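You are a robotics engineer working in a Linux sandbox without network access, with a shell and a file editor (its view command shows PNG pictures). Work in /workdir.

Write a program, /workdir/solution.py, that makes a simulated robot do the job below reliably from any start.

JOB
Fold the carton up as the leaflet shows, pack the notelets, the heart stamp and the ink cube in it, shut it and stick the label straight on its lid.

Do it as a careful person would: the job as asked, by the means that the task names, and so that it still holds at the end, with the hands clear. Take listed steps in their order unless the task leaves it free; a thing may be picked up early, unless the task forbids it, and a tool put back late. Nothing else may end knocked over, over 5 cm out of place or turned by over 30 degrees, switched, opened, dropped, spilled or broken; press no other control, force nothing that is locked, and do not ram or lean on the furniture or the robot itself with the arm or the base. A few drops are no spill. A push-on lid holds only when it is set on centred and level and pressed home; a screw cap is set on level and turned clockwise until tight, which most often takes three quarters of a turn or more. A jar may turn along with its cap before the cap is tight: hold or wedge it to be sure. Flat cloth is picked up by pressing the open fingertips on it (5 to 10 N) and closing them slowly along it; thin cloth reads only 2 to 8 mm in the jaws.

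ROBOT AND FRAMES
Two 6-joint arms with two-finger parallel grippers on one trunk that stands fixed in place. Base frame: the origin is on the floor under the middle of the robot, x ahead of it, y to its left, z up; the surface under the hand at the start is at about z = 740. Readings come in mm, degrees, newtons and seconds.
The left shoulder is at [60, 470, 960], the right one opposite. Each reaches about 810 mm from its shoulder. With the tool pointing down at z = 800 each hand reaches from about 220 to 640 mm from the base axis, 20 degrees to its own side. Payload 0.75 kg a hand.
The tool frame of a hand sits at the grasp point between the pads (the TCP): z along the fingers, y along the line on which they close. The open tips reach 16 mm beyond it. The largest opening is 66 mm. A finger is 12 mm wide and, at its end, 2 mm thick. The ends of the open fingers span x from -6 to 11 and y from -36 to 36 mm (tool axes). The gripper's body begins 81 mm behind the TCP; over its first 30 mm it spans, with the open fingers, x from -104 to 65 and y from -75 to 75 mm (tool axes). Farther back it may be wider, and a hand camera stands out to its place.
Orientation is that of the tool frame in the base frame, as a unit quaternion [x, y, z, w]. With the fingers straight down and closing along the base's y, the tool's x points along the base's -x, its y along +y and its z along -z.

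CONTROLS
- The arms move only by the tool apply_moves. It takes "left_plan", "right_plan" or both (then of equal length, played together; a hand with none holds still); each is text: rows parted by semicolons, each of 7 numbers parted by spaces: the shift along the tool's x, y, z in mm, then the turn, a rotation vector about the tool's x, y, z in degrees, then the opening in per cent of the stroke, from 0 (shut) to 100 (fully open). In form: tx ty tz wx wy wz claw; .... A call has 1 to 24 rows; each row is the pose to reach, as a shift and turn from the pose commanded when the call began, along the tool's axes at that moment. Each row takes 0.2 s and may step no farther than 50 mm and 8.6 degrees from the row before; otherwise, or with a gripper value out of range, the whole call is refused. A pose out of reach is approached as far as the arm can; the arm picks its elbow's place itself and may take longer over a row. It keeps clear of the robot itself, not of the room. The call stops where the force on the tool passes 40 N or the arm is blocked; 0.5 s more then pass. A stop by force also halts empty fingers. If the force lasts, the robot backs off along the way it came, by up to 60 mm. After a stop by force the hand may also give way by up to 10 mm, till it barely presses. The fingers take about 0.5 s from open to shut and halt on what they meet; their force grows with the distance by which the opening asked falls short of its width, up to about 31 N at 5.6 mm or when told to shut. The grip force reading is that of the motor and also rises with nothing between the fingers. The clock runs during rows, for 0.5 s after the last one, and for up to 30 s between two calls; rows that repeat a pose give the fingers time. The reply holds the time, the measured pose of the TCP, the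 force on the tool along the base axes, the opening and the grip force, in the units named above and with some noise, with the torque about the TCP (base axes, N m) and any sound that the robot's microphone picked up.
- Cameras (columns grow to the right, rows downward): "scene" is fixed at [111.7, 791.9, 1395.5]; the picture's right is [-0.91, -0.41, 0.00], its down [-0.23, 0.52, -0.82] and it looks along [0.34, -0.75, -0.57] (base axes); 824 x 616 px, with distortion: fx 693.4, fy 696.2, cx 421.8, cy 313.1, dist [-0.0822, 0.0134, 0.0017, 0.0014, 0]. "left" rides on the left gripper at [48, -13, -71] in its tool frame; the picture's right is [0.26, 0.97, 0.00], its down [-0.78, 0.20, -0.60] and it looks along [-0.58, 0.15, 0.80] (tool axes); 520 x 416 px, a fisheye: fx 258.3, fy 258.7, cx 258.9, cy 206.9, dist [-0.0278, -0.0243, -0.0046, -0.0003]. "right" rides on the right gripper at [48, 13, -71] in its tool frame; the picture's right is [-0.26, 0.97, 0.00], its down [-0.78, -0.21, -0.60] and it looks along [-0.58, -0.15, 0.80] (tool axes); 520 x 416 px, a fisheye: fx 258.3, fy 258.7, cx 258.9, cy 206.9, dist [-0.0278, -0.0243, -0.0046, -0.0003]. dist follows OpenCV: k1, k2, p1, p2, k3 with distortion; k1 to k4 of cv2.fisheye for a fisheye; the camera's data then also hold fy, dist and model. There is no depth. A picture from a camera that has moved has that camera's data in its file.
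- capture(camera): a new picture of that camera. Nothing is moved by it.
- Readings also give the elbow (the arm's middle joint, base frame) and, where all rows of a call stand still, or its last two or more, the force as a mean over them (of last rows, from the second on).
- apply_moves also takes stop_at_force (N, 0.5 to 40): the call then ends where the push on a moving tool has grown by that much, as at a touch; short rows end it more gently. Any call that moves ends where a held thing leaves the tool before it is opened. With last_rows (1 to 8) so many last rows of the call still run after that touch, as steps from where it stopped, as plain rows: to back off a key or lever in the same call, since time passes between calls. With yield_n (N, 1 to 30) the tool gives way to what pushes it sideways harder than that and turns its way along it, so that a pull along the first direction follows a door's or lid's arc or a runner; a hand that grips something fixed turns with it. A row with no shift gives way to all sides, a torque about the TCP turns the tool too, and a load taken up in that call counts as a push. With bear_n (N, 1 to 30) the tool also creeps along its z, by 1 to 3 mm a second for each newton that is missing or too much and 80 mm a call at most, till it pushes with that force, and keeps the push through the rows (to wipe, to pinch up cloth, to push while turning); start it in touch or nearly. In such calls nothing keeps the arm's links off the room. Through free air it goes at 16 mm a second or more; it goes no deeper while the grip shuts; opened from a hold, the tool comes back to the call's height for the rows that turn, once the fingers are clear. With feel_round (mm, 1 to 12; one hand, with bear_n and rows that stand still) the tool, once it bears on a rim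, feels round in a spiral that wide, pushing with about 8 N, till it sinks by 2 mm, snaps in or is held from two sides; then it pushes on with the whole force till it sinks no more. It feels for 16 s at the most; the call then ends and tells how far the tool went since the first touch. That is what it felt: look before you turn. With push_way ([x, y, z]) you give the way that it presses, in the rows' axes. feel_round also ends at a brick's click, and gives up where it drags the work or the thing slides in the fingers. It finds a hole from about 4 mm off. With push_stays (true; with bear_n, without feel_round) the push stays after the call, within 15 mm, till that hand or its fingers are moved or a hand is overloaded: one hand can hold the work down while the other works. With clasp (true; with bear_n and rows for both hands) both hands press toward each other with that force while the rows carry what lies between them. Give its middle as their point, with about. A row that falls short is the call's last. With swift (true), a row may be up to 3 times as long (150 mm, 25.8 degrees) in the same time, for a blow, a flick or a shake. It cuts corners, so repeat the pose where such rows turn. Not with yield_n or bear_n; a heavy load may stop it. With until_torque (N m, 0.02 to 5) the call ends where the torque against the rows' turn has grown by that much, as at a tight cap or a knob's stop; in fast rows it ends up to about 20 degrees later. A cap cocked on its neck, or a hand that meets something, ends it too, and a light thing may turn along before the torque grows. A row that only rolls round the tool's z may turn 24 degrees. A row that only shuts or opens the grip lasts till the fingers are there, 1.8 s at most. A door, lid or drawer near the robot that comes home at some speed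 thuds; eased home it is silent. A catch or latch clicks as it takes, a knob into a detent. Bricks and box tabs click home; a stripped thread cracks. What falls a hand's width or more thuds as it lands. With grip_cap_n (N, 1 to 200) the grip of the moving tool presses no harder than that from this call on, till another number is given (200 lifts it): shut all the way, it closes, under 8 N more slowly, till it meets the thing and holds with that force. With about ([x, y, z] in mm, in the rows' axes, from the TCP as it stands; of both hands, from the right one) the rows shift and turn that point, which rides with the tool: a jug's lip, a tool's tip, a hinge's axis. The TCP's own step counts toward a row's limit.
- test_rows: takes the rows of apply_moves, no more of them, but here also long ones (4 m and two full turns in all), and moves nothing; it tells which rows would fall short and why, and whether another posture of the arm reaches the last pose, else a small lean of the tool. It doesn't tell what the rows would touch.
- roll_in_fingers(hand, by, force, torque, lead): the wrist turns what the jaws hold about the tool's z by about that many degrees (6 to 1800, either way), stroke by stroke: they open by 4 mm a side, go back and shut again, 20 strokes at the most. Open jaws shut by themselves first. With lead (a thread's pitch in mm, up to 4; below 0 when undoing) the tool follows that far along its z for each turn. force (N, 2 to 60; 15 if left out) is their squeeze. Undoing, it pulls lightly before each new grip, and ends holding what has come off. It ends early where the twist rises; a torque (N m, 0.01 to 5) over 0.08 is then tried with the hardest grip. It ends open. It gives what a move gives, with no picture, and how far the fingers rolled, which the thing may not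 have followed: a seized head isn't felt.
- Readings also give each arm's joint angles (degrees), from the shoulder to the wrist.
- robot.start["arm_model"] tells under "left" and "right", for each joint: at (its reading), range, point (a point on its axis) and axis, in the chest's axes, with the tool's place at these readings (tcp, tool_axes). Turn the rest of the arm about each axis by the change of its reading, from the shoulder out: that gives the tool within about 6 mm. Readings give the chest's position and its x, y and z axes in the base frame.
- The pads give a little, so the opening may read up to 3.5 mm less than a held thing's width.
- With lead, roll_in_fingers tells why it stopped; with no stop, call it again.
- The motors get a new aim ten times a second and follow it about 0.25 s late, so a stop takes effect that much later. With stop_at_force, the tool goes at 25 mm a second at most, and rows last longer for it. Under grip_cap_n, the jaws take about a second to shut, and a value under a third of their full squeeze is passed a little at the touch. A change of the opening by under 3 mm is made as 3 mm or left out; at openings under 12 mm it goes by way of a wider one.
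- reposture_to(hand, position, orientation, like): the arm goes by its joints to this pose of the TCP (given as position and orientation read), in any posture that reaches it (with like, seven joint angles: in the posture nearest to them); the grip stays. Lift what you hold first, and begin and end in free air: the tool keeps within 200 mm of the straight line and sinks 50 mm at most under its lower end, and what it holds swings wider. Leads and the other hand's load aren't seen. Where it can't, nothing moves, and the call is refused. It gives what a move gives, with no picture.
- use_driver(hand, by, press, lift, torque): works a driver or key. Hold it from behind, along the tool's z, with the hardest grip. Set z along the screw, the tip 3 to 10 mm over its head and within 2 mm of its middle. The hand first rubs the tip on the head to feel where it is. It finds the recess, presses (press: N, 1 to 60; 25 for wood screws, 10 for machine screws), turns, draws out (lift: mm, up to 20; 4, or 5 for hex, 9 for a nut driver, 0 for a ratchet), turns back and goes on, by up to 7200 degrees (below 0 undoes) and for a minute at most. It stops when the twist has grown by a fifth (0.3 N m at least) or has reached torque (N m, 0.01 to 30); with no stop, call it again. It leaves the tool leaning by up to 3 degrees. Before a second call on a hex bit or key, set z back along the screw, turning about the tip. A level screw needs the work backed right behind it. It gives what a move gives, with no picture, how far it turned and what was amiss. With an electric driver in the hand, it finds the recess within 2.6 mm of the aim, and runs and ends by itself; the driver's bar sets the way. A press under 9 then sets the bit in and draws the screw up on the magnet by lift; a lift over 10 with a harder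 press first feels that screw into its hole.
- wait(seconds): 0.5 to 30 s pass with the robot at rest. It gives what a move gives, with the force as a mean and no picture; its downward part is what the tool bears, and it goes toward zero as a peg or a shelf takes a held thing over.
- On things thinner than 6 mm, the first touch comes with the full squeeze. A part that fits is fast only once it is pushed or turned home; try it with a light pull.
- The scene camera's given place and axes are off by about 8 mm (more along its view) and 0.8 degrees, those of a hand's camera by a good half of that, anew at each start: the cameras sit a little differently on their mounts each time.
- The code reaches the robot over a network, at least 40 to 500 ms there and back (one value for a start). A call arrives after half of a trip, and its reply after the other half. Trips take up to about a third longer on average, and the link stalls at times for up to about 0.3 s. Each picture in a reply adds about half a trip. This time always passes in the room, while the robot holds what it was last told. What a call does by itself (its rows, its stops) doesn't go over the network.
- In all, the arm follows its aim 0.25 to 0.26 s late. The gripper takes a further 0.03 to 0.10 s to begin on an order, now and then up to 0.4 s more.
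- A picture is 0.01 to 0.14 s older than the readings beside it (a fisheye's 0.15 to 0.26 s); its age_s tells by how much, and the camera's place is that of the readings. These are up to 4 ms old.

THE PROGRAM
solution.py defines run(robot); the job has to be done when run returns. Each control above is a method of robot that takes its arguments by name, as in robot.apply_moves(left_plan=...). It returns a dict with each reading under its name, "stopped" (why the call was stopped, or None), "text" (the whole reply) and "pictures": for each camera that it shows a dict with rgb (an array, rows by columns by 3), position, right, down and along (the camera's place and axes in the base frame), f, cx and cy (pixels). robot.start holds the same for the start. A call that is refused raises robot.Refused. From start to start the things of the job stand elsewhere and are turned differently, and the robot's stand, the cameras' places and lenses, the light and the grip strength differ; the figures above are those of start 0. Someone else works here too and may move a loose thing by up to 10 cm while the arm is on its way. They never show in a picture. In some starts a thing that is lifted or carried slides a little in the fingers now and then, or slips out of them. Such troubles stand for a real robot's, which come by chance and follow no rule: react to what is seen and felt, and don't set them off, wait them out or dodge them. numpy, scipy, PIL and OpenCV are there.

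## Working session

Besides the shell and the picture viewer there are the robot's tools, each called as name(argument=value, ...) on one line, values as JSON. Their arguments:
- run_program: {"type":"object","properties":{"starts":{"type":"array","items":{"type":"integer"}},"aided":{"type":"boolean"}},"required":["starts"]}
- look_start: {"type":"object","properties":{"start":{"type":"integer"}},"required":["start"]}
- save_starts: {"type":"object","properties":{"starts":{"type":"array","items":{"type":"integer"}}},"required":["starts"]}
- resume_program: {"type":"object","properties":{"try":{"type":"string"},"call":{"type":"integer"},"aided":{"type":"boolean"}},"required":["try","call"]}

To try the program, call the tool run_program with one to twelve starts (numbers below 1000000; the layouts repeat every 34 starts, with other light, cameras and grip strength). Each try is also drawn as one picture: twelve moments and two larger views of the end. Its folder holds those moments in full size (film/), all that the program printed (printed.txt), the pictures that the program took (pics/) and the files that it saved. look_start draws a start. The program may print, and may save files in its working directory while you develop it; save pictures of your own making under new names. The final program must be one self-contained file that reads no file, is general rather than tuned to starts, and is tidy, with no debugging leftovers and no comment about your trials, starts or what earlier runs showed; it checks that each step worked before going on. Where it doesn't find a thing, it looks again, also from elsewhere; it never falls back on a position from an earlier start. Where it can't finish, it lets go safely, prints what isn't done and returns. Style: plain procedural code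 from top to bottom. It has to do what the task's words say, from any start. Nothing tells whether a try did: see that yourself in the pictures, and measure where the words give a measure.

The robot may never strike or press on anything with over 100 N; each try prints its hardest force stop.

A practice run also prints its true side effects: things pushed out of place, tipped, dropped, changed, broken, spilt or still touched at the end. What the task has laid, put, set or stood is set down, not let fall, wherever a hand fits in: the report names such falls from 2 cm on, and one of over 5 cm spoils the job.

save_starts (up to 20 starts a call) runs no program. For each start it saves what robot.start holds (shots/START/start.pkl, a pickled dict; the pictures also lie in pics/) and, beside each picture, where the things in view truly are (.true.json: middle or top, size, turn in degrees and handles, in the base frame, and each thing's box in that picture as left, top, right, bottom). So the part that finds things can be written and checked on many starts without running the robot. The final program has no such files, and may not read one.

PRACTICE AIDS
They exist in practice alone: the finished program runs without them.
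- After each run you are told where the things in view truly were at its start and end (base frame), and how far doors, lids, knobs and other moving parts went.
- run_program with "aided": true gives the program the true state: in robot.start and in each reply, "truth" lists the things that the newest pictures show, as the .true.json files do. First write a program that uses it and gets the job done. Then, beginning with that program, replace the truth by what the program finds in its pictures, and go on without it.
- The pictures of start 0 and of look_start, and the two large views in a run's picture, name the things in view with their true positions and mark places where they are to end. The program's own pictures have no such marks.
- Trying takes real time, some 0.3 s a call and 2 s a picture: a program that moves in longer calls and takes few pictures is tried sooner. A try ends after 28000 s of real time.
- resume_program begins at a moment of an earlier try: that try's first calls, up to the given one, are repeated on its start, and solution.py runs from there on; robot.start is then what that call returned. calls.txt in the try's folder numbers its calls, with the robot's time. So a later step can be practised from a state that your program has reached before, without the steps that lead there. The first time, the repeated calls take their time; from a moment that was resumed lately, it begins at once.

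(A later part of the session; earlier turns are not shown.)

run_program(starts=[1,2,11,14,23,27], aided=true)

```text
start 1: the program crashed; ended at 11 s after 8 calls; force stops 0; side effects: none; picture: runs/010_start1/film.png
truly, at the start (base frame, mm): carton middle [343.0, -11.0, 741.0], turned -101.0 degrees; notelets middle [610.0, -423.0, 755.0], turned 49.0 degrees; carton inside top [347.0, -12.0, 742.0], turned -101.0 degrees; heart stamp middle [553.0, -353.0, 757.0], turned 38.0 degrees; ink cube middle [486.0, -307.0, 755.0], turned 51.0 degrees; label middle [391.0, 384.0, 815.0], turned -68.0 degrees; carton left outer wall middle [363.0, 88.0, 741.0], turned to -0.0 degrees (shut 90.0, open 0.0); carton left front ear middle [293.0, 93.0, 741.0], turned to -0.0 degrees (shut 90.0, open 0.0); carton left wall top middle [368.0, 115.0, 741.0], turned to -0.0 degrees (shut 90.0, open 0.0); carton front wall middle [274.0, 2.0, 741.0], turned to 0.0 degrees (shut 90.0, open 0.0); carton left back ear middle [429.0, 67.0, 741.0], turned to 0.0 degrees (shut 90.0, open 0.0); carton back wall middle [413.0, -25.0, 741.0], turned to -0.0 degrees (shut 90.0, open 0.0); carton left inner wall middle [373.0, 141.0, 741.0], turned to -0.0 degrees (shut 90.0, open 0.0); carton right outer wall middle [324.0, -110.0, 741.0], turned to -0.0 degrees (shut 90.0, open 0.0); carton left lid wing middle [499.0, 46.0, 741.0], turned to 0.0 degrees (shut 90.0, open 0.0); carton lid middle [482.0, -38.0, 741.0], turned to -0.0 degrees (shut 90.0, open 0.0)
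truly, at the end (base frame, mm): carton middle [343.0, -11.0, 741.0], turned -101.0 degrees; notelets middle [610.0, -423.0, 755.0], turned 49.0 degrees; carton inside top [347.0, -12.0, 742.0], turned -101.0 degrees; heart stamp middle [553.0, -353.0, 757.0], turned 38.0 degrees; ink cube middle [486.0, -307.0, 755.0], turned 51.0 degrees; label middle [391.0, 384.0, 815.0], turned -68.0 degrees; carton left outer wall middle [363.0, 88.0, 741.0], turned to -0.0 degrees (shut 90.0, open 0.0); carton back wall middle [413.0, -25.0, 741.0], turned to -0.0 degrees (shut 90.0, open 0.0); carton left back ear middle [429.0, 67.0, 741.0], turned to 0.0 degrees (shut 90.0, open 0.0); carton left wall top middle [368.0, 115.0, 741.0], turned to -0.0 degrees (shut 90.0, open 0.0); carton front wall middle [274.0, 2.0, 741.0], turned to 0.0 degrees (shut 90.0, open 0.0); carton left front ear middle [293.0, 93.0, 741.0], turned to -0.0 degrees (shut 90.0, open 0.0); carton left inner wall middle [373.0, 141.0, 741.0], turned to -0.0 degrees (shut 90.0, open 0.0); carton lid middle [482.0, -38.0, 741.0], turned to -0.0 degrees (shut 90.0, open 0.0); carton left lid wing middle [499.0, 46.0, 741.0], turned to 0.0 degrees (shut 90.0, open 0.0); carton right outer wall middle [324.0, -110.0, 741.0], turned to -0.0 degrees (shut 90.0, open 0.0)
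truly, parts that move: carton left outer wall turns from 90 (shut) to 0 (open) degrees: -0 at the start, -0 to -0 on the way, -0 at the end; carton left front ear turns from 90 (shut) to 0 (open) degrees: -0 at the start, -0 to -0 on the way, -0 at the end; carton left wall top turns from 90 (shut) to 0 (open) degrees: -0 at the start, -0 to -0 on the way, -0 at the end; carton front wall turns from 90 (shut) to 0 (open) degrees: 0 at the start, 0 to 0 on the way, 0 at the end; carton left back ear turns from 90 (shut) to 0 (open) degrees: 0 at the start, 0 to 0 on the way, 0 at the end; carton back wall turns from 90 (shut) to 0 (open) degrees: -0 at the start, -0 to -0 on the way, -0 at the end; carton left inner wall turns from 90 (shut) to 0 (open) degrees: -0 at the start, -0 to -0 on the way, -0 at the end; carton right outer wall turns from 90 (shut) to 0 (open) degrees: -0 at the start, -0 to -0 on the way, -0 at the end
Traceback (most recent call last):
  File "solution.py", line 450, in run
    quickcal(robot)
    ~~~~~~~~^^^^^^^
  File "solution.py", line 441, in quickcal
    try: go(h,at(s*u,v,z,R),step=40,turn=8,rest=3)
         ~~^^^^^^^^^^^^^^^^^^^^^^^^^^^^^^^^^^^^^^^
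  File "solution.py", line 204, in go
    return follow({h: route(h, poses, step, turn)}, **options)
  File "solution.py", line 176, in follow
    if send({h: [row[:3] for row in part[h]] for h in part}, **options)['stopped']:
       ~~~~^^^^^^^^^^^^^^^^^^^^^^^^^^^^^^^^^^^^^^^^^^^^^^^^^^^^^^^^^^^^
  File "solution.py", line 132, in send
    S['reply'] = reply = S['robot'].apply_moves(**plans, **options)
                         ~~~~~~~~~~~~~~~~~~~~~~^^^^^^^^^^^^^^^^^^^^
  File "solution.py", line 389, in g
    r=f(**kw);s.n+=1;s.truth=r.get('truth')
Refused: row 1 steps farther than a row can; nothing moved

start 2: the program crashed; ended at 7 s after 6 calls; force stops 0; side effects: none; picture: runs/010_start2/film.png
truly, at the start (base frame, mm): carton middle [336.0, 22.0, 741.0], turned -76.0 degrees; notelets middle [473.0, -409.0, 755.0], turned 94.0 degrees; carton inside top [340.0, 22.0, 742.0], turned -76.0 degrees; heart stamp middle [383.0, -399.0, 757.0], turned 83.0 degrees; ink cube middle [303.0, -415.0, 755.0], turned 96.0 degrees; label middle [336.0, 293.0, 815.0], turned -118.0 degrees; carton front wall middle [267.0, 5.0, 741.0], turned to 0.0 degrees (shut 90.0, open 0.0); carton right front ear middle [291.0, -85.0, 741.0], turned to -0.0 degrees (shut 90.0, open 0.0); carton right outer wall middle [360.0, -77.0, 741.0], turned to -0.0 degrees (shut 90.0, open 0.0); carton left front ear middle [247.0, 95.0, 741.0], turned to -0.0 degrees (shut 90.0, open 0.0); carton back wall middle [405.0, 38.0, 741.0], turned to -0.0 degrees (shut 90.0, open 0.0); carton right wall top middle [366.0, -103.0, 741.0], turned to -0.0 degrees (shut 90.0, open 0.0); carton left outer wall middle [312.0, 120.0, 741.0], turned to -0.0 degrees (shut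 90.0, open 0.0); carton right back ear middle [425.0, -52.0, 741.0], turned to 0.0 degrees (shut 90.0, open 0.0); carton right inner wall middle [373.0, -129.0, 741.0], turned to -0.0 degrees (shut 90.0, open 0.0); carton left wall top middle [306.0, 146.0, 741.0], turned to -0.0 degrees (shut 90.0, open 0.0)
truly, at the end (base frame, mm): carton middle [336.0, 22.0, 741.0], turned -76.0 degrees; notelets middle [473.0, -409.0, 755.0], turned 94.0 degrees; carton inside top [340.0, 22.0, 742.0], turned -76.0 degrees; heart stamp middle [383.0, -399.0, 757.0], turned 83.0 degrees; ink cube middle [303.0, -415.0, 755.0], turned 96.0 degrees; label middle [336.0, 293.0, 815.0], turned -118.0 degrees; carton left outer wall middle [312.0, 120.0, 741.0], turned to -0.0 degrees (shut 90.0, open 0.0); carton left wall top middle [306.0, 146.0, 741.0], turned to -0.0 degrees (shut 90.0, open 0.0); carton left front ear middle [247.0, 95.0, 741.0], turned to -0.0 degrees (shut 90.0, open 0.0); carton front wall middle [267.0, 5.0, 741.0], turned to 0.0 degrees (shut 90.0, open 0.0); carton left back ear middle [381.0, 128.0, 741.0], turned to 0.0 degrees (shut 90.0, open 0.0); carton back wall middle [405.0, 38.0, 741.0], turned to -0.0 degrees (shut 90.0, open 0.0); carton left inner wall middle [299.0, 172.0, 741.0], turned to -0.0 degrees (shut 90.0, open 0.0); carton right outer wall middle [360.0, -77.0, 741.0], turned to -0.0 degrees (shut 90.0, open 0.0); carton left lid wing middle [454.0, 138.0, 741.0], turned to 0.0 degrees (shut 90.0, open 0.0); carton lid middle [473.0, 55.0, 741.0], turned to -0.0 degrees (shut 90.0, open 0.0)
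truly, parts that move: carton front wall turns from 90 (shut) to 0 (open) degrees: 0 at the start, 0 to 0 on the way, 0 at the end; carton right front ear turns from 90 (shut) to 0 (open) degrees: -0 at the start, -0 to -0 on the way, -0 at the end; carton right outer wall turns from 90 (shut) to 0 (open) degrees: -0 at the start, -0 to -0 on the way, -0 at the end; carton left front ear turns from 90 (shut) to 0 (open) degrees: -0 at the start, -0 to -0 on the way, -0 at the end; carton back wall turns from 90 (shut) to 0 (open) degrees: -0 at the start, -0 to -0 on the way, -0 at the end; carton right wall top turns from 90 (shut) to 0 (open) degrees: -0 at the start, -0 to -0 on the way, -0 at the end; carton left outer wall turns from 90 (shut) to 0 (open) degrees: -0 at the start, -0 to -0 on the way, -0 at the end; carton right back ear turns from 90 (shut) to 0 (open) degrees: 0 at the start, 0 to 0 on the way, 0 at the end
Traceback (most recent call last):
  File "solution.py", line 450, in run
    quickcal(robot)
    ~~~~~~~~^^^^^^^
  File "solution.py", line 441, in quickcal
    try: go(h,at(s*u,v,z,R),step=40,turn=8,rest=3)
         ~~^^^^^^^^^^^^^^^^^^^^^^^^^^^^^^^^^^^^^^^
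  File "solution.py", line 204, in go
    return follow({h: route(h, poses, step, turn)}, **options)
  File "solution.py", line 176, in follow
    if send({h: [row[:3] for row in part[h]] for h in part}, **options)['stopped']:
       ~~~~^^^^^^^^^^^^^^^^^^^^^^^^^^^^^^^^^^^^^^^^^^^^^^^^^^^^^^^^^^^^
  File "solution.py", line 132, in send
    S['reply'] = reply = S['robot'].apply_moves(**plans, **options)
                         ~~~~~~~~~~~~~~~~~~~~~~^^^^^^^^^^^^^^^^^^^^
  File "solution.py", line 389, in g
    r=f(**kw);s.n+=1;s.truth=r.get('truth')
Refused: row 1 steps farther than a row can; nothing moved

start 11: the program crashed; ended at 11 s after 8 calls; force stops 0; side effects: none; picture: runs/010_start11/film.png
truly, at the start (base frame, mm): carton middle [362.0, 33.0, 741.0], turned -90.0 degrees; notelets middle [407.0, -319.0, 755.0], turned -87.0 degrees; carton inside top [366.0, 33.0, 742.0], turned -90.0 degrees; heart stamp middle [497.0, -330.0, 757.0], turned -98.0 degrees; ink cube middle [577.0, -316.0, 755.0], turned -85.0 degrees; label middle [378.0, 384.0, 815.0], turned -123.0 degrees; carton left outer wall middle [362.0, 134.0, 741.0], turned to -0.0 degrees (shut 90.0, open 0.0); carton left front ear middle [292.0, 126.0, 741.0], turned to -0.0 degrees (shut 90.0, open 0.0); carton left wall top middle [362.0, 162.0, 741.0], turned to -0.0 degrees (shut 90.0, open 0.0); carton front wall middle [291.0, 33.0, 741.0], turned to 0.0 degrees (shut 90.0, open 0.0); carton left inner wall middle [362.0, 188.0, 741.0], turned to -0.0 degrees (shut 90.0, open 0.0); carton left back ear middle [431.0, 126.0, 741.0], turned to 0.0 degrees (shut 90.0, open 0.0); carton back wall middle [433.0, 33.0, 741.0], turned to -0.0 degrees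 (shut 90.0, open 0.0); carton right front ear middle [292.0, -60.0, 741.0], turned to -0.0 degrees (shut 90.0, open 0.0); carton left lid wing middle [504.0, 119.0, 741.0], turned to 0.0 degrees (shut 90.0, open 0.0); carton right outer wall middle [362.0, -68.0, 741.0], turned to -0.0 degrees (shut 90.0, open 0.0)
truly, at the end (base frame, mm): carton middle [362.0, 33.0, 741.0], turned -90.0 degrees; notelets middle [407.0, -319.0, 755.0], turned -87.0 degrees; carton inside top [366.0, 33.0, 742.0], turned -90.0 degrees; heart stamp middle [497.0, -330.0, 757.0], turned -98.0 degrees; ink cube middle [577.0, -316.0, 755.0], turned -85.0 degrees; label middle [378.0, 384.0, 815.0], turned -123.0 degrees; carton left outer wall middle [362.0, 134.0, 741.0], turned to -0.0 degrees (shut 90.0, open 0.0); carton back wall middle [433.0, 33.0, 741.0], turned to -0.0 degrees (shut 90.0, open 0.0); carton front wall middle [291.0, 33.0, 741.0], turned to 0.0 degrees (shut 90.0, open 0.0); carton left back ear middle [431.0, 126.0, 741.0], turned to 0.0 degrees (shut 90.0, open 0.0); carton left wall top middle [362.0, 162.0, 741.0], turned to -0.0 degrees (shut 90.0, open 0.0); carton left front ear middle [292.0, 126.0, 741.0], turned to -0.0 degrees (shut 90.0, open 0.0); carton left inner wall middle [362.0, 188.0, 741.0], turned to -0.0 degrees (shut 90.0, open 0.0); carton right outer wall middle [362.0, -68.0, 741.0], turned to -0.0 degrees (shut 90.0, open 0.0); carton lid middle [502.0, 33.0, 741.0], turned to -0.0 degrees (shut 90.0, open 0.0); carton left lid wing middle [504.0, 119.0, 741.0], turned to 0.0 degrees (shut 90.0, open 0.0)
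truly, parts that move: carton left outer wall turns from 90 (shut) to 0 (open) degrees: -0 at the start, -0 to -0 on the way, -0 at the end; carton left front ear turns from 90 (shut) to 0 (open) degrees: -0 at the start, -0 to -0 on the way, -0 at the end; carton left wall top turns from 90 (shut) to 0 (open) degrees: -0 at the start, -0 to -0 on the way, -0 at the end; carton front wall turns from 90 (shut) to 0 (open) degrees: 0 at the start, 0 to 0 on the way, 0 at the end; carton left inner wall turns from 90 (shut) to 0 (open) degrees: -0 at the start, -0 to -0 on the way, -0 at the end; carton left back ear turns from 90 (shut) to 0 (open) degrees: 0 at the start, 0 to 0 on the way, 0 at the end; carton back wall turns from 90 (shut) to 0 (open) degrees: -0 at the start, -0 to -0 on the way, -0 at the end; carton right front ear turns from 90 (shut) to 0 (open) degrees: -0 at the start, -0 to -0 on the way, -0 at the end
Traceback (most recent call last):
  File "solution.py", line 450, in run
    quickcal(robot)
    ~~~~~~~~^^^^^^^
  File "solution.py", line 441, in quickcal
    try: go(h,at(s*u,v,z,R),step=40,turn=8,rest=3)
         ~~^^^^^^^^^^^^^^^^^^^^^^^^^^^^^^^^^^^^^^^
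  File "solution.py", line 204, in go
    return follow({h: route(h, poses, step, turn)}, **options)
  File "solution.py", line 176, in follow
    if send({h: [row[:3] for row in part[h]] for h in part}, **options)['stopped']:
       ~~~~^^^^^^^^^^^^^^^^^^^^^^^^^^^^^^^^^^^^^^^^^^^^^^^^^^^^^^^^^^^^
  File "solution.py", line 132, in send
    S['reply'] = reply = S['robot'].apply_moves(**plans, **options)
                         ~~~~~~~~~~~~~~~~~~~~~~^^^^^^^^^^^^^^^^^^^^
  File "solution.py", line 389, in g
    r=f(**kw);s.n+=1;s.truth=r.get('truth')
Refused: row 1 steps farther than a row can; nothing moved

start 14: the program crashed; ended at 10 s after 8 calls; force stops 0; side effects: none; picture: runs/010_start14/film.png
truly, at the start (base frame, mm): carton middle [353.0, -37.0, 741.0], turned -92.0 degrees; notelets middle [484.0, -408.0, 755.0], turned 128.0 degrees; carton inside top [357.0, -37.0, 742.0], turned -92.0 degrees; heart stamp middle [404.0, -450.0, 757.0], turned 117.0 degrees; ink cube middle [346.0, -507.0, 755.0], turned 130.0 degrees; label middle [391.0, 210.0, 815.0], turned -79.0 degrees; carton front wall middle [283.0, -34.0, 741.0], turned to 0.0 degrees (shut 90.0, open 0.0); carton left front ear middle [288.0, 59.0, 741.0], turned to -0.0 degrees (shut 90.0, open 0.0); carton left outer wall middle [357.0, 64.0, 741.0], turned to -0.0 degrees (shut 90.0, open 0.0); carton left wall top middle [359.0, 91.0, 741.0], turned to -0.0 degrees (shut 90.0, open 0.0); carton right front ear middle [280.0, -127.0, 741.0], turned to -0.0 degrees (shut 90.0, open 0.0); carton left inner wall middle [360.0, 118.0, 741.0], turned to -0.0 degrees (shut 90.0, open 0.0); carton back wall middle [424.0, -40.0, 741.0], turned to -0.0 degrees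 (shut 90.0, open 0.0); carton right outer wall middle [349.0, -138.0, 741.0], turned to -0.0 degrees (shut 90.0, open 0.0); carton left back ear middle [426.0, 53.0, 741.0], turned to 0.0 degrees (shut 90.0, open 0.0); carton right wall top middle [348.0, -165.0, 741.0], turned to -0.0 degrees (shut 90.0, open 0.0)
truly, at the end (base frame, mm): carton middle [353.0, -37.0, 741.0], turned -92.0 degrees; notelets middle [484.0, -408.0, 755.0], turned 128.0 degrees; carton inside top [357.0, -37.0, 742.0], turned -92.0 degrees; heart stamp middle [404.0, -450.0, 757.0], turned 117.0 degrees; ink cube middle [346.0, -507.0, 755.0], turned 130.0 degrees; label middle [391.0, 210.0, 815.0], turned -79.0 degrees; carton left outer wall middle [357.0, 64.0, 741.0], turned to -0.0 degrees (shut 90.0, open 0.0); carton back wall middle [424.0, -40.0, 741.0], turned to -0.0 degrees (shut 90.0, open 0.0); carton left back ear middle [426.0, 53.0, 741.0], turned to 0.0 degrees (shut 90.0, open 0.0); carton left wall top middle [359.0, 91.0, 741.0], turned to -0.0 degrees (shut 90.0, open 0.0); carton front wall middle [283.0, -34.0, 741.0], turned to 0.0 degrees (shut 90.0, open 0.0); carton left front ear middle [288.0, 59.0, 741.0], turned to -0.0 degrees (shut 90.0, open 0.0); carton left inner wall middle [360.0, 118.0, 741.0], turned to -0.0 degrees (shut 90.0, open 0.0); carton lid middle [494.0, -43.0, 741.0], turned to -0.0 degrees (shut 90.0, open 0.0); carton left lid wing middle [499.0, 43.0, 741.0], turned to 0.0 degrees (shut 90.0, open 0.0); carton right outer wall middle [349.0, -138.0, 741.0], turned to -0.0 degrees (shut 90.0, open 0.0)
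truly, parts that move: carton front wall turns from 90 (shut) to 0 (open) degrees: 0 at the start, 0 to 0 on the way, 0 at the end; carton left front ear turns from 90 (shut) to 0 (open) degrees: -0 at the start, -0 to -0 on the way, -0 at the end; carton left outer wall turns from 90 (shut) to 0 (open) degrees: -0 at the start, -0 to -0 on the way, -0 at the end; carton left wall top turns from 90 (shut) to 0 (open) degrees: -0 at the start, -0 to -0 on the way, -0 at the end; carton right front ear turns from 90 (shut) to 0 (open) degrees: -0 at the start, -0 to -0 on the way, -0 at the end; carton left inner wall turns from 90 (shut) to 0 (open) degrees: -0 at the start, -0 to -0 on the way, -0 at the end; carton back wall turns from 90 (shut) to 0 (open) degrees: -0 at the start, -0 to -0 on the way, -0 at the end; carton right outer wall turns from 90 (shut) to 0 (open) degrees: -0 at the start, -0 to -0 on the way, -0 at the end
Traceback (most recent call last):
  File "solution.py", line 450, in run
    quickcal(robot)
    ~~~~~~~~^^^^^^^
  File "solution.py", line 441, in quickcal
    try: go(h,at(s*u,v,z,R),step=40,turn=8,rest=3)
         ~~^^^^^^^^^^^^^^^^^^^^^^^^^^^^^^^^^^^^^^^
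  File "solution.py", line 204, in go
    return follow({h: route(h, poses, step, turn)}, **options)
  File "solution.py", line 176, in follow
    if send({h: [row[:3] for row in part[h]] for h in part}, **options)['stopped']:
       ~~~~^^^^^^^^^^^^^^^^^^^^^^^^^^^^^^^^^^^^^^^^^^^^^^^^^^^^^^^^^^^^
  File "solution.py", line 132, in send
    S['reply'] = reply = S['robot'].apply_moves(**plans, **options)
                         ~~~~~~~~~~~~~~~~~~~~~~^^^^^^^^^^^^^^^^^^^^
  File "solution.py", line 389, in g
    r=f(**kw);s.n+=1;s.truth=r.get('truth')
Refused: row 1 steps farther than a row can; nothing moved

start 23: the program crashed; ended at 11 s after 8 calls; force stops 0; side effects: none; picture: runs/010_start23/film.png
truly, at the start (base frame, mm): carton middle [319.0, 20.0, 741.0], turned -100.0 degrees; notelets middle [369.0, -329.0, 755.0], turned -101.0 degrees; carton inside top [323.0, 19.0, 742.0], turned -100.0 degrees; heart stamp middle [454.0, -362.0, 757.0], turned -112.0 degrees; ink cube middle [535.0, -368.0, 755.0], turned -99.0 degrees; label middle [296.0, 391.0, 815.0], turned -77.0 degrees; carton left outer wall middle [337.0, 119.0, 741.0], turned to -0.0 degrees (shut 90.0, open 0.0); carton left back ear middle [403.0, 99.0, 741.0], turned to 0.0 degrees (shut 90.0, open 0.0); carton left wall top middle [342.0, 146.0, 741.0], turned to -0.0 degrees (shut 90.0, open 0.0); carton back wall middle [389.0, 7.0, 741.0], turned to -0.0 degrees (shut 90.0, open 0.0); carton left front ear middle [267.0, 124.0, 741.0], turned to -0.0 degrees (shut 90.0, open 0.0); carton left inner wall middle [346.0, 172.0, 741.0], turned to -0.0 degrees (shut 90.0, open 0.0); carton front wall middle [249.0, 32.0, 741.0], turned to 0.0 degrees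 (shut 90.0, open 0.0); carton left lid wing middle [474.0, 79.0, 741.0], turned to 0.0 degrees (shut 90.0, open 0.0); carton lid middle [457.0, -5.0, 741.0], turned to -0.0 degrees (shut 90.0, open 0.0); carton right back ear middle [370.0, -84.0, 741.0], turned to 0.0 degrees (shut 90.0, open 0.0)
truly, at the end (base frame, mm): carton middle [319.0, 20.0, 741.0], turned -100.0 degrees; notelets middle [369.0, -329.0, 755.0], turned -101.0 degrees; carton inside top [323.0, 19.0, 742.0], turned -100.0 degrees; heart stamp middle [454.0, -362.0, 757.0], turned -112.0 degrees; ink cube middle [535.0, -368.0, 755.0], turned -99.0 degrees; label middle [296.0, 391.0, 815.0], turned -77.0 degrees; carton left outer wall middle [337.0, 119.0, 741.0], turned to -0.0 degrees (shut 90.0, open 0.0); carton back wall middle [389.0, 7.0, 741.0], turned to -0.0 degrees (shut 90.0, open 0.0); carton front wall middle [249.0, 32.0, 741.0], turned to 0.0 degrees (shut 90.0, open 0.0); carton left back ear middle [403.0, 99.0, 741.0], turned to 0.0 degrees (shut 90.0, open 0.0); carton left front ear middle [267.0, 124.0, 741.0], turned to -0.0 degrees (shut 90.0, open 0.0); carton left wall top middle [342.0, 146.0, 741.0], turned to -0.0 degrees (shut 90.0, open 0.0); carton left inner wall middle [346.0, 172.0, 741.0], turned to -0.0 degrees (shut 90.0, open 0.0); carton right outer wall middle [301.0, -80.0, 741.0], turned to -0.0 degrees (shut 90.0, open 0.0); carton lid middle [457.0, -5.0, 741.0], turned to -0.0 degrees (shut 90.0, open 0.0); carton left lid wing middle [474.0, 79.0, 741.0], turned to 0.0 degrees (shut 90.0, open 0.0)
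truly, parts that move: carton left outer wall turns from 90 (shut) to 0 (open) degrees: -0 at the start, -0 to -0 on the way, -0 at the end; carton left back ear turns from 90 (shut) to 0 (open) degrees: 0 at the start, 0 to 0 on the way, 0 at the end; carton left wall top turns from 90 (shut) to 0 (open) degrees: -0 at the start, -0 to -0 on the way, -0 at the end; carton back wall turns from 90 (shut) to 0 (open) degrees: -0 at the start, -0 to -0 on the way, -0 at the end; carton left front ear turns from 90 (shut) to 0 (open) degrees: -0 at the start, -0 to -0 on the way, -0 at the end; carton left inner wall turns from 90 (shut) to 0 (open) degrees: -0 at the start, -0 to -0 on the way, -0 at the end; carton front wall turns from 90 (shut) to 0 (open) degrees: 0 at the start, 0 to 0 on the way, 0 at the end; carton left lid wing turns from 90 (shut) to 0 (open) degrees: 0 at the start, 0 to 0 on the way, 0 at the end
Traceback (most recent call last):
  File "solution.py", line 450, in run
    quickcal(robot)
    ~~~~~~~~^^^^^^^
  File "solution.py", line 441, in quickcal
    try: go(h,at(s*u,v,z,R),step=40,turn=8,rest=3)
         ~~^^^^^^^^^^^^^^^^^^^^^^^^^^^^^^^^^^^^^^^
  File "solution.py", line 204, in go
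    return follow({h: route(h, poses, step, turn)}, **options)
  File "solution.py", line 176, in follow
    if send({h: [row[:3] for row in part[h]] for h in part}, **options)['stopped']:
       ~~~~^^^^^^^^^^^^^^^^^^^^^^^^^^^^^^^^^^^^^^^^^^^^^^^^^^^^^^^^^^^^
  File "solution.py", line 132, in send
    S['reply'] = reply = S['robot'].apply_moves(**plans, **options)
                         ~~~~~~~~~~~~~~~~~~~~~~^^^^^^^^^^^^^^^^^^^^
  File "solution.py", line 389, in g
    r=f(**kw);s.n+=1;s.truth=r.get('truth')
Refused: row 1 steps farther than a row can; nothing moved

start 27: the program crashed; ended at 11 s after 8 calls; force stops 0; side effects: none; picture: runs/010_start27/film.png
truly, at the start (base frame, mm): carton middle [319.0, -16.0, 741.0], turned -95.0 degrees; notelets middle [455.0, -362.0, 755.0], turned 137.0 degrees; carton inside top [323.0, -16.0, 742.0], turned -95.0 degrees; heart stamp middle [382.0, -417.0, 757.0], turned 126.0 degrees; ink cube middle [335.0, -483.0, 755.0], turned 139.0 degrees; label middle [325.0, 280.0, 815.0], turned -103.0 degrees; carton front wall middle [248.0, -10.0, 741.0], turned to 0.0 degrees (shut 90.0, open 0.0); carton left front ear middle [258.0, 83.0, 741.0], turned to -0.0 degrees (shut 90.0, open 0.0); carton left outer wall middle [328.0, 85.0, 741.0], turned to -0.0 degrees (shut 90.0, open 0.0); carton back wall middle [389.0, -23.0, 741.0], turned to -0.0 degrees (shut 90.0, open 0.0); carton right front ear middle [241.0, -102.0, 741.0], turned to -0.0 degrees (shut 90.0, open 0.0); carton right outer wall middle [309.0, -117.0, 741.0], turned to -0.0 degrees (shut 90.0, open 0.0); carton left wall top middle [330.0, 112.0, 741.0], turned to -0.0 degrees (shut 90.0, open 0.0); carton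 left back ear middle [396.0, 70.0, 741.0], turned to 0.0 degrees (shut 90.0, open 0.0); carton right wall top middle [307.0, -144.0, 741.0], turned to -0.0 degrees (shut 90.0, open 0.0); carton right back ear middle [379.0, -115.0, 741.0], turned to 0.0 degrees (shut 90.0, open 0.0)
truly, at the end (base frame, mm): carton middle [319.0, -16.0, 741.0], turned -95.0 degrees; notelets middle [455.0, -362.0, 755.0], turned 137.0 degrees; carton inside top [323.0, -16.0, 742.0], turned -95.0 degrees; heart stamp middle [382.0, -417.0, 757.0], turned 126.0 degrees; ink cube middle [335.0, -483.0, 755.0], turned 139.0 degrees; label middle [325.0, 280.0, 815.0], turned -103.0 degrees; carton left outer wall middle [328.0, 85.0, 741.0], turned to -0.0 degrees (shut 90.0, open 0.0); carton back wall middle [389.0, -23.0, 741.0], turned to -0.0 degrees (shut 90.0, open 0.0); carton left back ear middle [396.0, 70.0, 741.0], turned to 0.0 degrees (shut 90.0, open 0.0); carton front wall middle [248.0, -10.0, 741.0], turned to 0.0 degrees (shut 90.0, open 0.0); carton left wall top middle [330.0, 112.0, 741.0], turned to -0.0 degrees (shut 90.0, open 0.0); carton left front ear middle [258.0, 83.0, 741.0], turned to -0.0 degrees (shut 90.0, open 0.0); carton left inner wall middle [333.0, 138.0, 741.0], turned to -0.0 degrees (shut 90.0, open 0.0); carton right outer wall middle [309.0, -117.0, 741.0], turned to -0.0 degrees (shut 90.0, open 0.0); carton lid middle [459.0, -29.0, 741.0], turned to -0.0 degrees (shut 90.0, open 0.0); carton left lid wing middle [468.0, 56.0, 741.0], turned to 0.0 degrees (shut 90.0, open 0.0)
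truly, parts that move: carton front wall turns from 90 (shut) to 0 (open) degrees: 0 at the start, 0 to 0 on the way, 0 at the end; carton left front ear turns from 90 (shut) to 0 (open) degrees: -0 at the start, -0 to -0 on the way, -0 at the end; carton left outer wall turns from 90 (shut) to 0 (open) degrees: -0 at the start, -0 to -0 on the way, -0 at the end; carton back wall turns from 90 (shut) to 0 (open) degrees: -0 at the start, -0 to -0 on the way, -0 at the end; carton right front ear turns from 90 (shut) to 0 (open) degrees: -0 at the start, -0 to -0 on the way, -0 at the end; carton right outer wall turns from 90 (shut) to 0 (open) degrees: -0 at the start, -0 to -0 on the way, -0 at the end; carton left wall top turns from 90 (shut) to 0 (open) degrees: -0 at the start, -0 to -0 on the way, -0 at the end; carton left back ear turns from 90 (shut) to 0 (open) degrees: 0 at the start, 0 to 0 on the way, 0 at the end
Traceback (most recent call last):
  File "solution.py", line 450, in run
    quickcal(robot)
    ~~~~~~~~^^^^^^^
  File "solution.py", line 441, in quickcal
    try: go(h,at(s*u,v,z,R),step=40,turn=8,rest=3)
         ~~^^^^^^^^^^^^^^^^^^^^^^^^^^^^^^^^^^^^^^^
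  File "solution.py", line 204, in go
    return follow({h: route(h, poses, step, turn)}, **options)
  File "solution.py", line 176, in follow
    if send({h: [row[:3] for row in part[h]] for h in part}, **options)['stopped']:
       ~~~~^^^^^^^^^^^^^^^^^^^^^^^^^^^^^^^^^^^^^^^^^^^^^^^^^^^^^^^^^^^^
  File "solution.py", line 132, in send
    S['reply'] = reply = S['robot'].apply_moves(**plans, **options)
                         ~~~~~~~~~~~~~~~~~~~~~~^^^^^^^^^^^^^^^^^^^^
  File "solution.py", line 389, in g
    r=f(**kw);s.n+=1;s.truth=r.get('truth')
Refused: row 1 steps farther than a row can; nothing moved
```

```bash
cd /workdir; for r in runs/010*; do ls -l --time-style=full-iso $r/solution.py $r/printed.txt | cut -c30-; done; cat runs/010*/printed.txt | grep RES | sort -k3,3n -k5,5n -k7,7n
```

```text
5 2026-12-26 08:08:48.609387027 +0000 runs/010_start1/printed.txt
7 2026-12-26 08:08:28.594763519 +0000 runs/010_start1/solution.py
5 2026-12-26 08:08:52.057387153 +0000 runs/010_start11/printed.txt
7 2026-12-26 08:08:32.098128280 +0000 runs/010_start11/solution.py
5 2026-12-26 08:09:25.413388373 +0000 runs/010_start14/printed.txt
7 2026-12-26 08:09:07.055705486 +0000 runs/010_start14/solution.py
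5 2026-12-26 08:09:16.569388049 +0000 runs/010_start2/printed.txt
7 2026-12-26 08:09:03.966446871 +0000 runs/010_start2/solution.py
5 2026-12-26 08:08:51.881387147 +0000 runs/010_start23/printed.txt
7 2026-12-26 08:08:31.393059252 +0000 runs/010_start23/solution.py
5 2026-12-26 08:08:51.629387138 +0000 runs/010_start27/printed.txt
7 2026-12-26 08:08:31.727329652 +0000 runs/010_start27/solution.py
```

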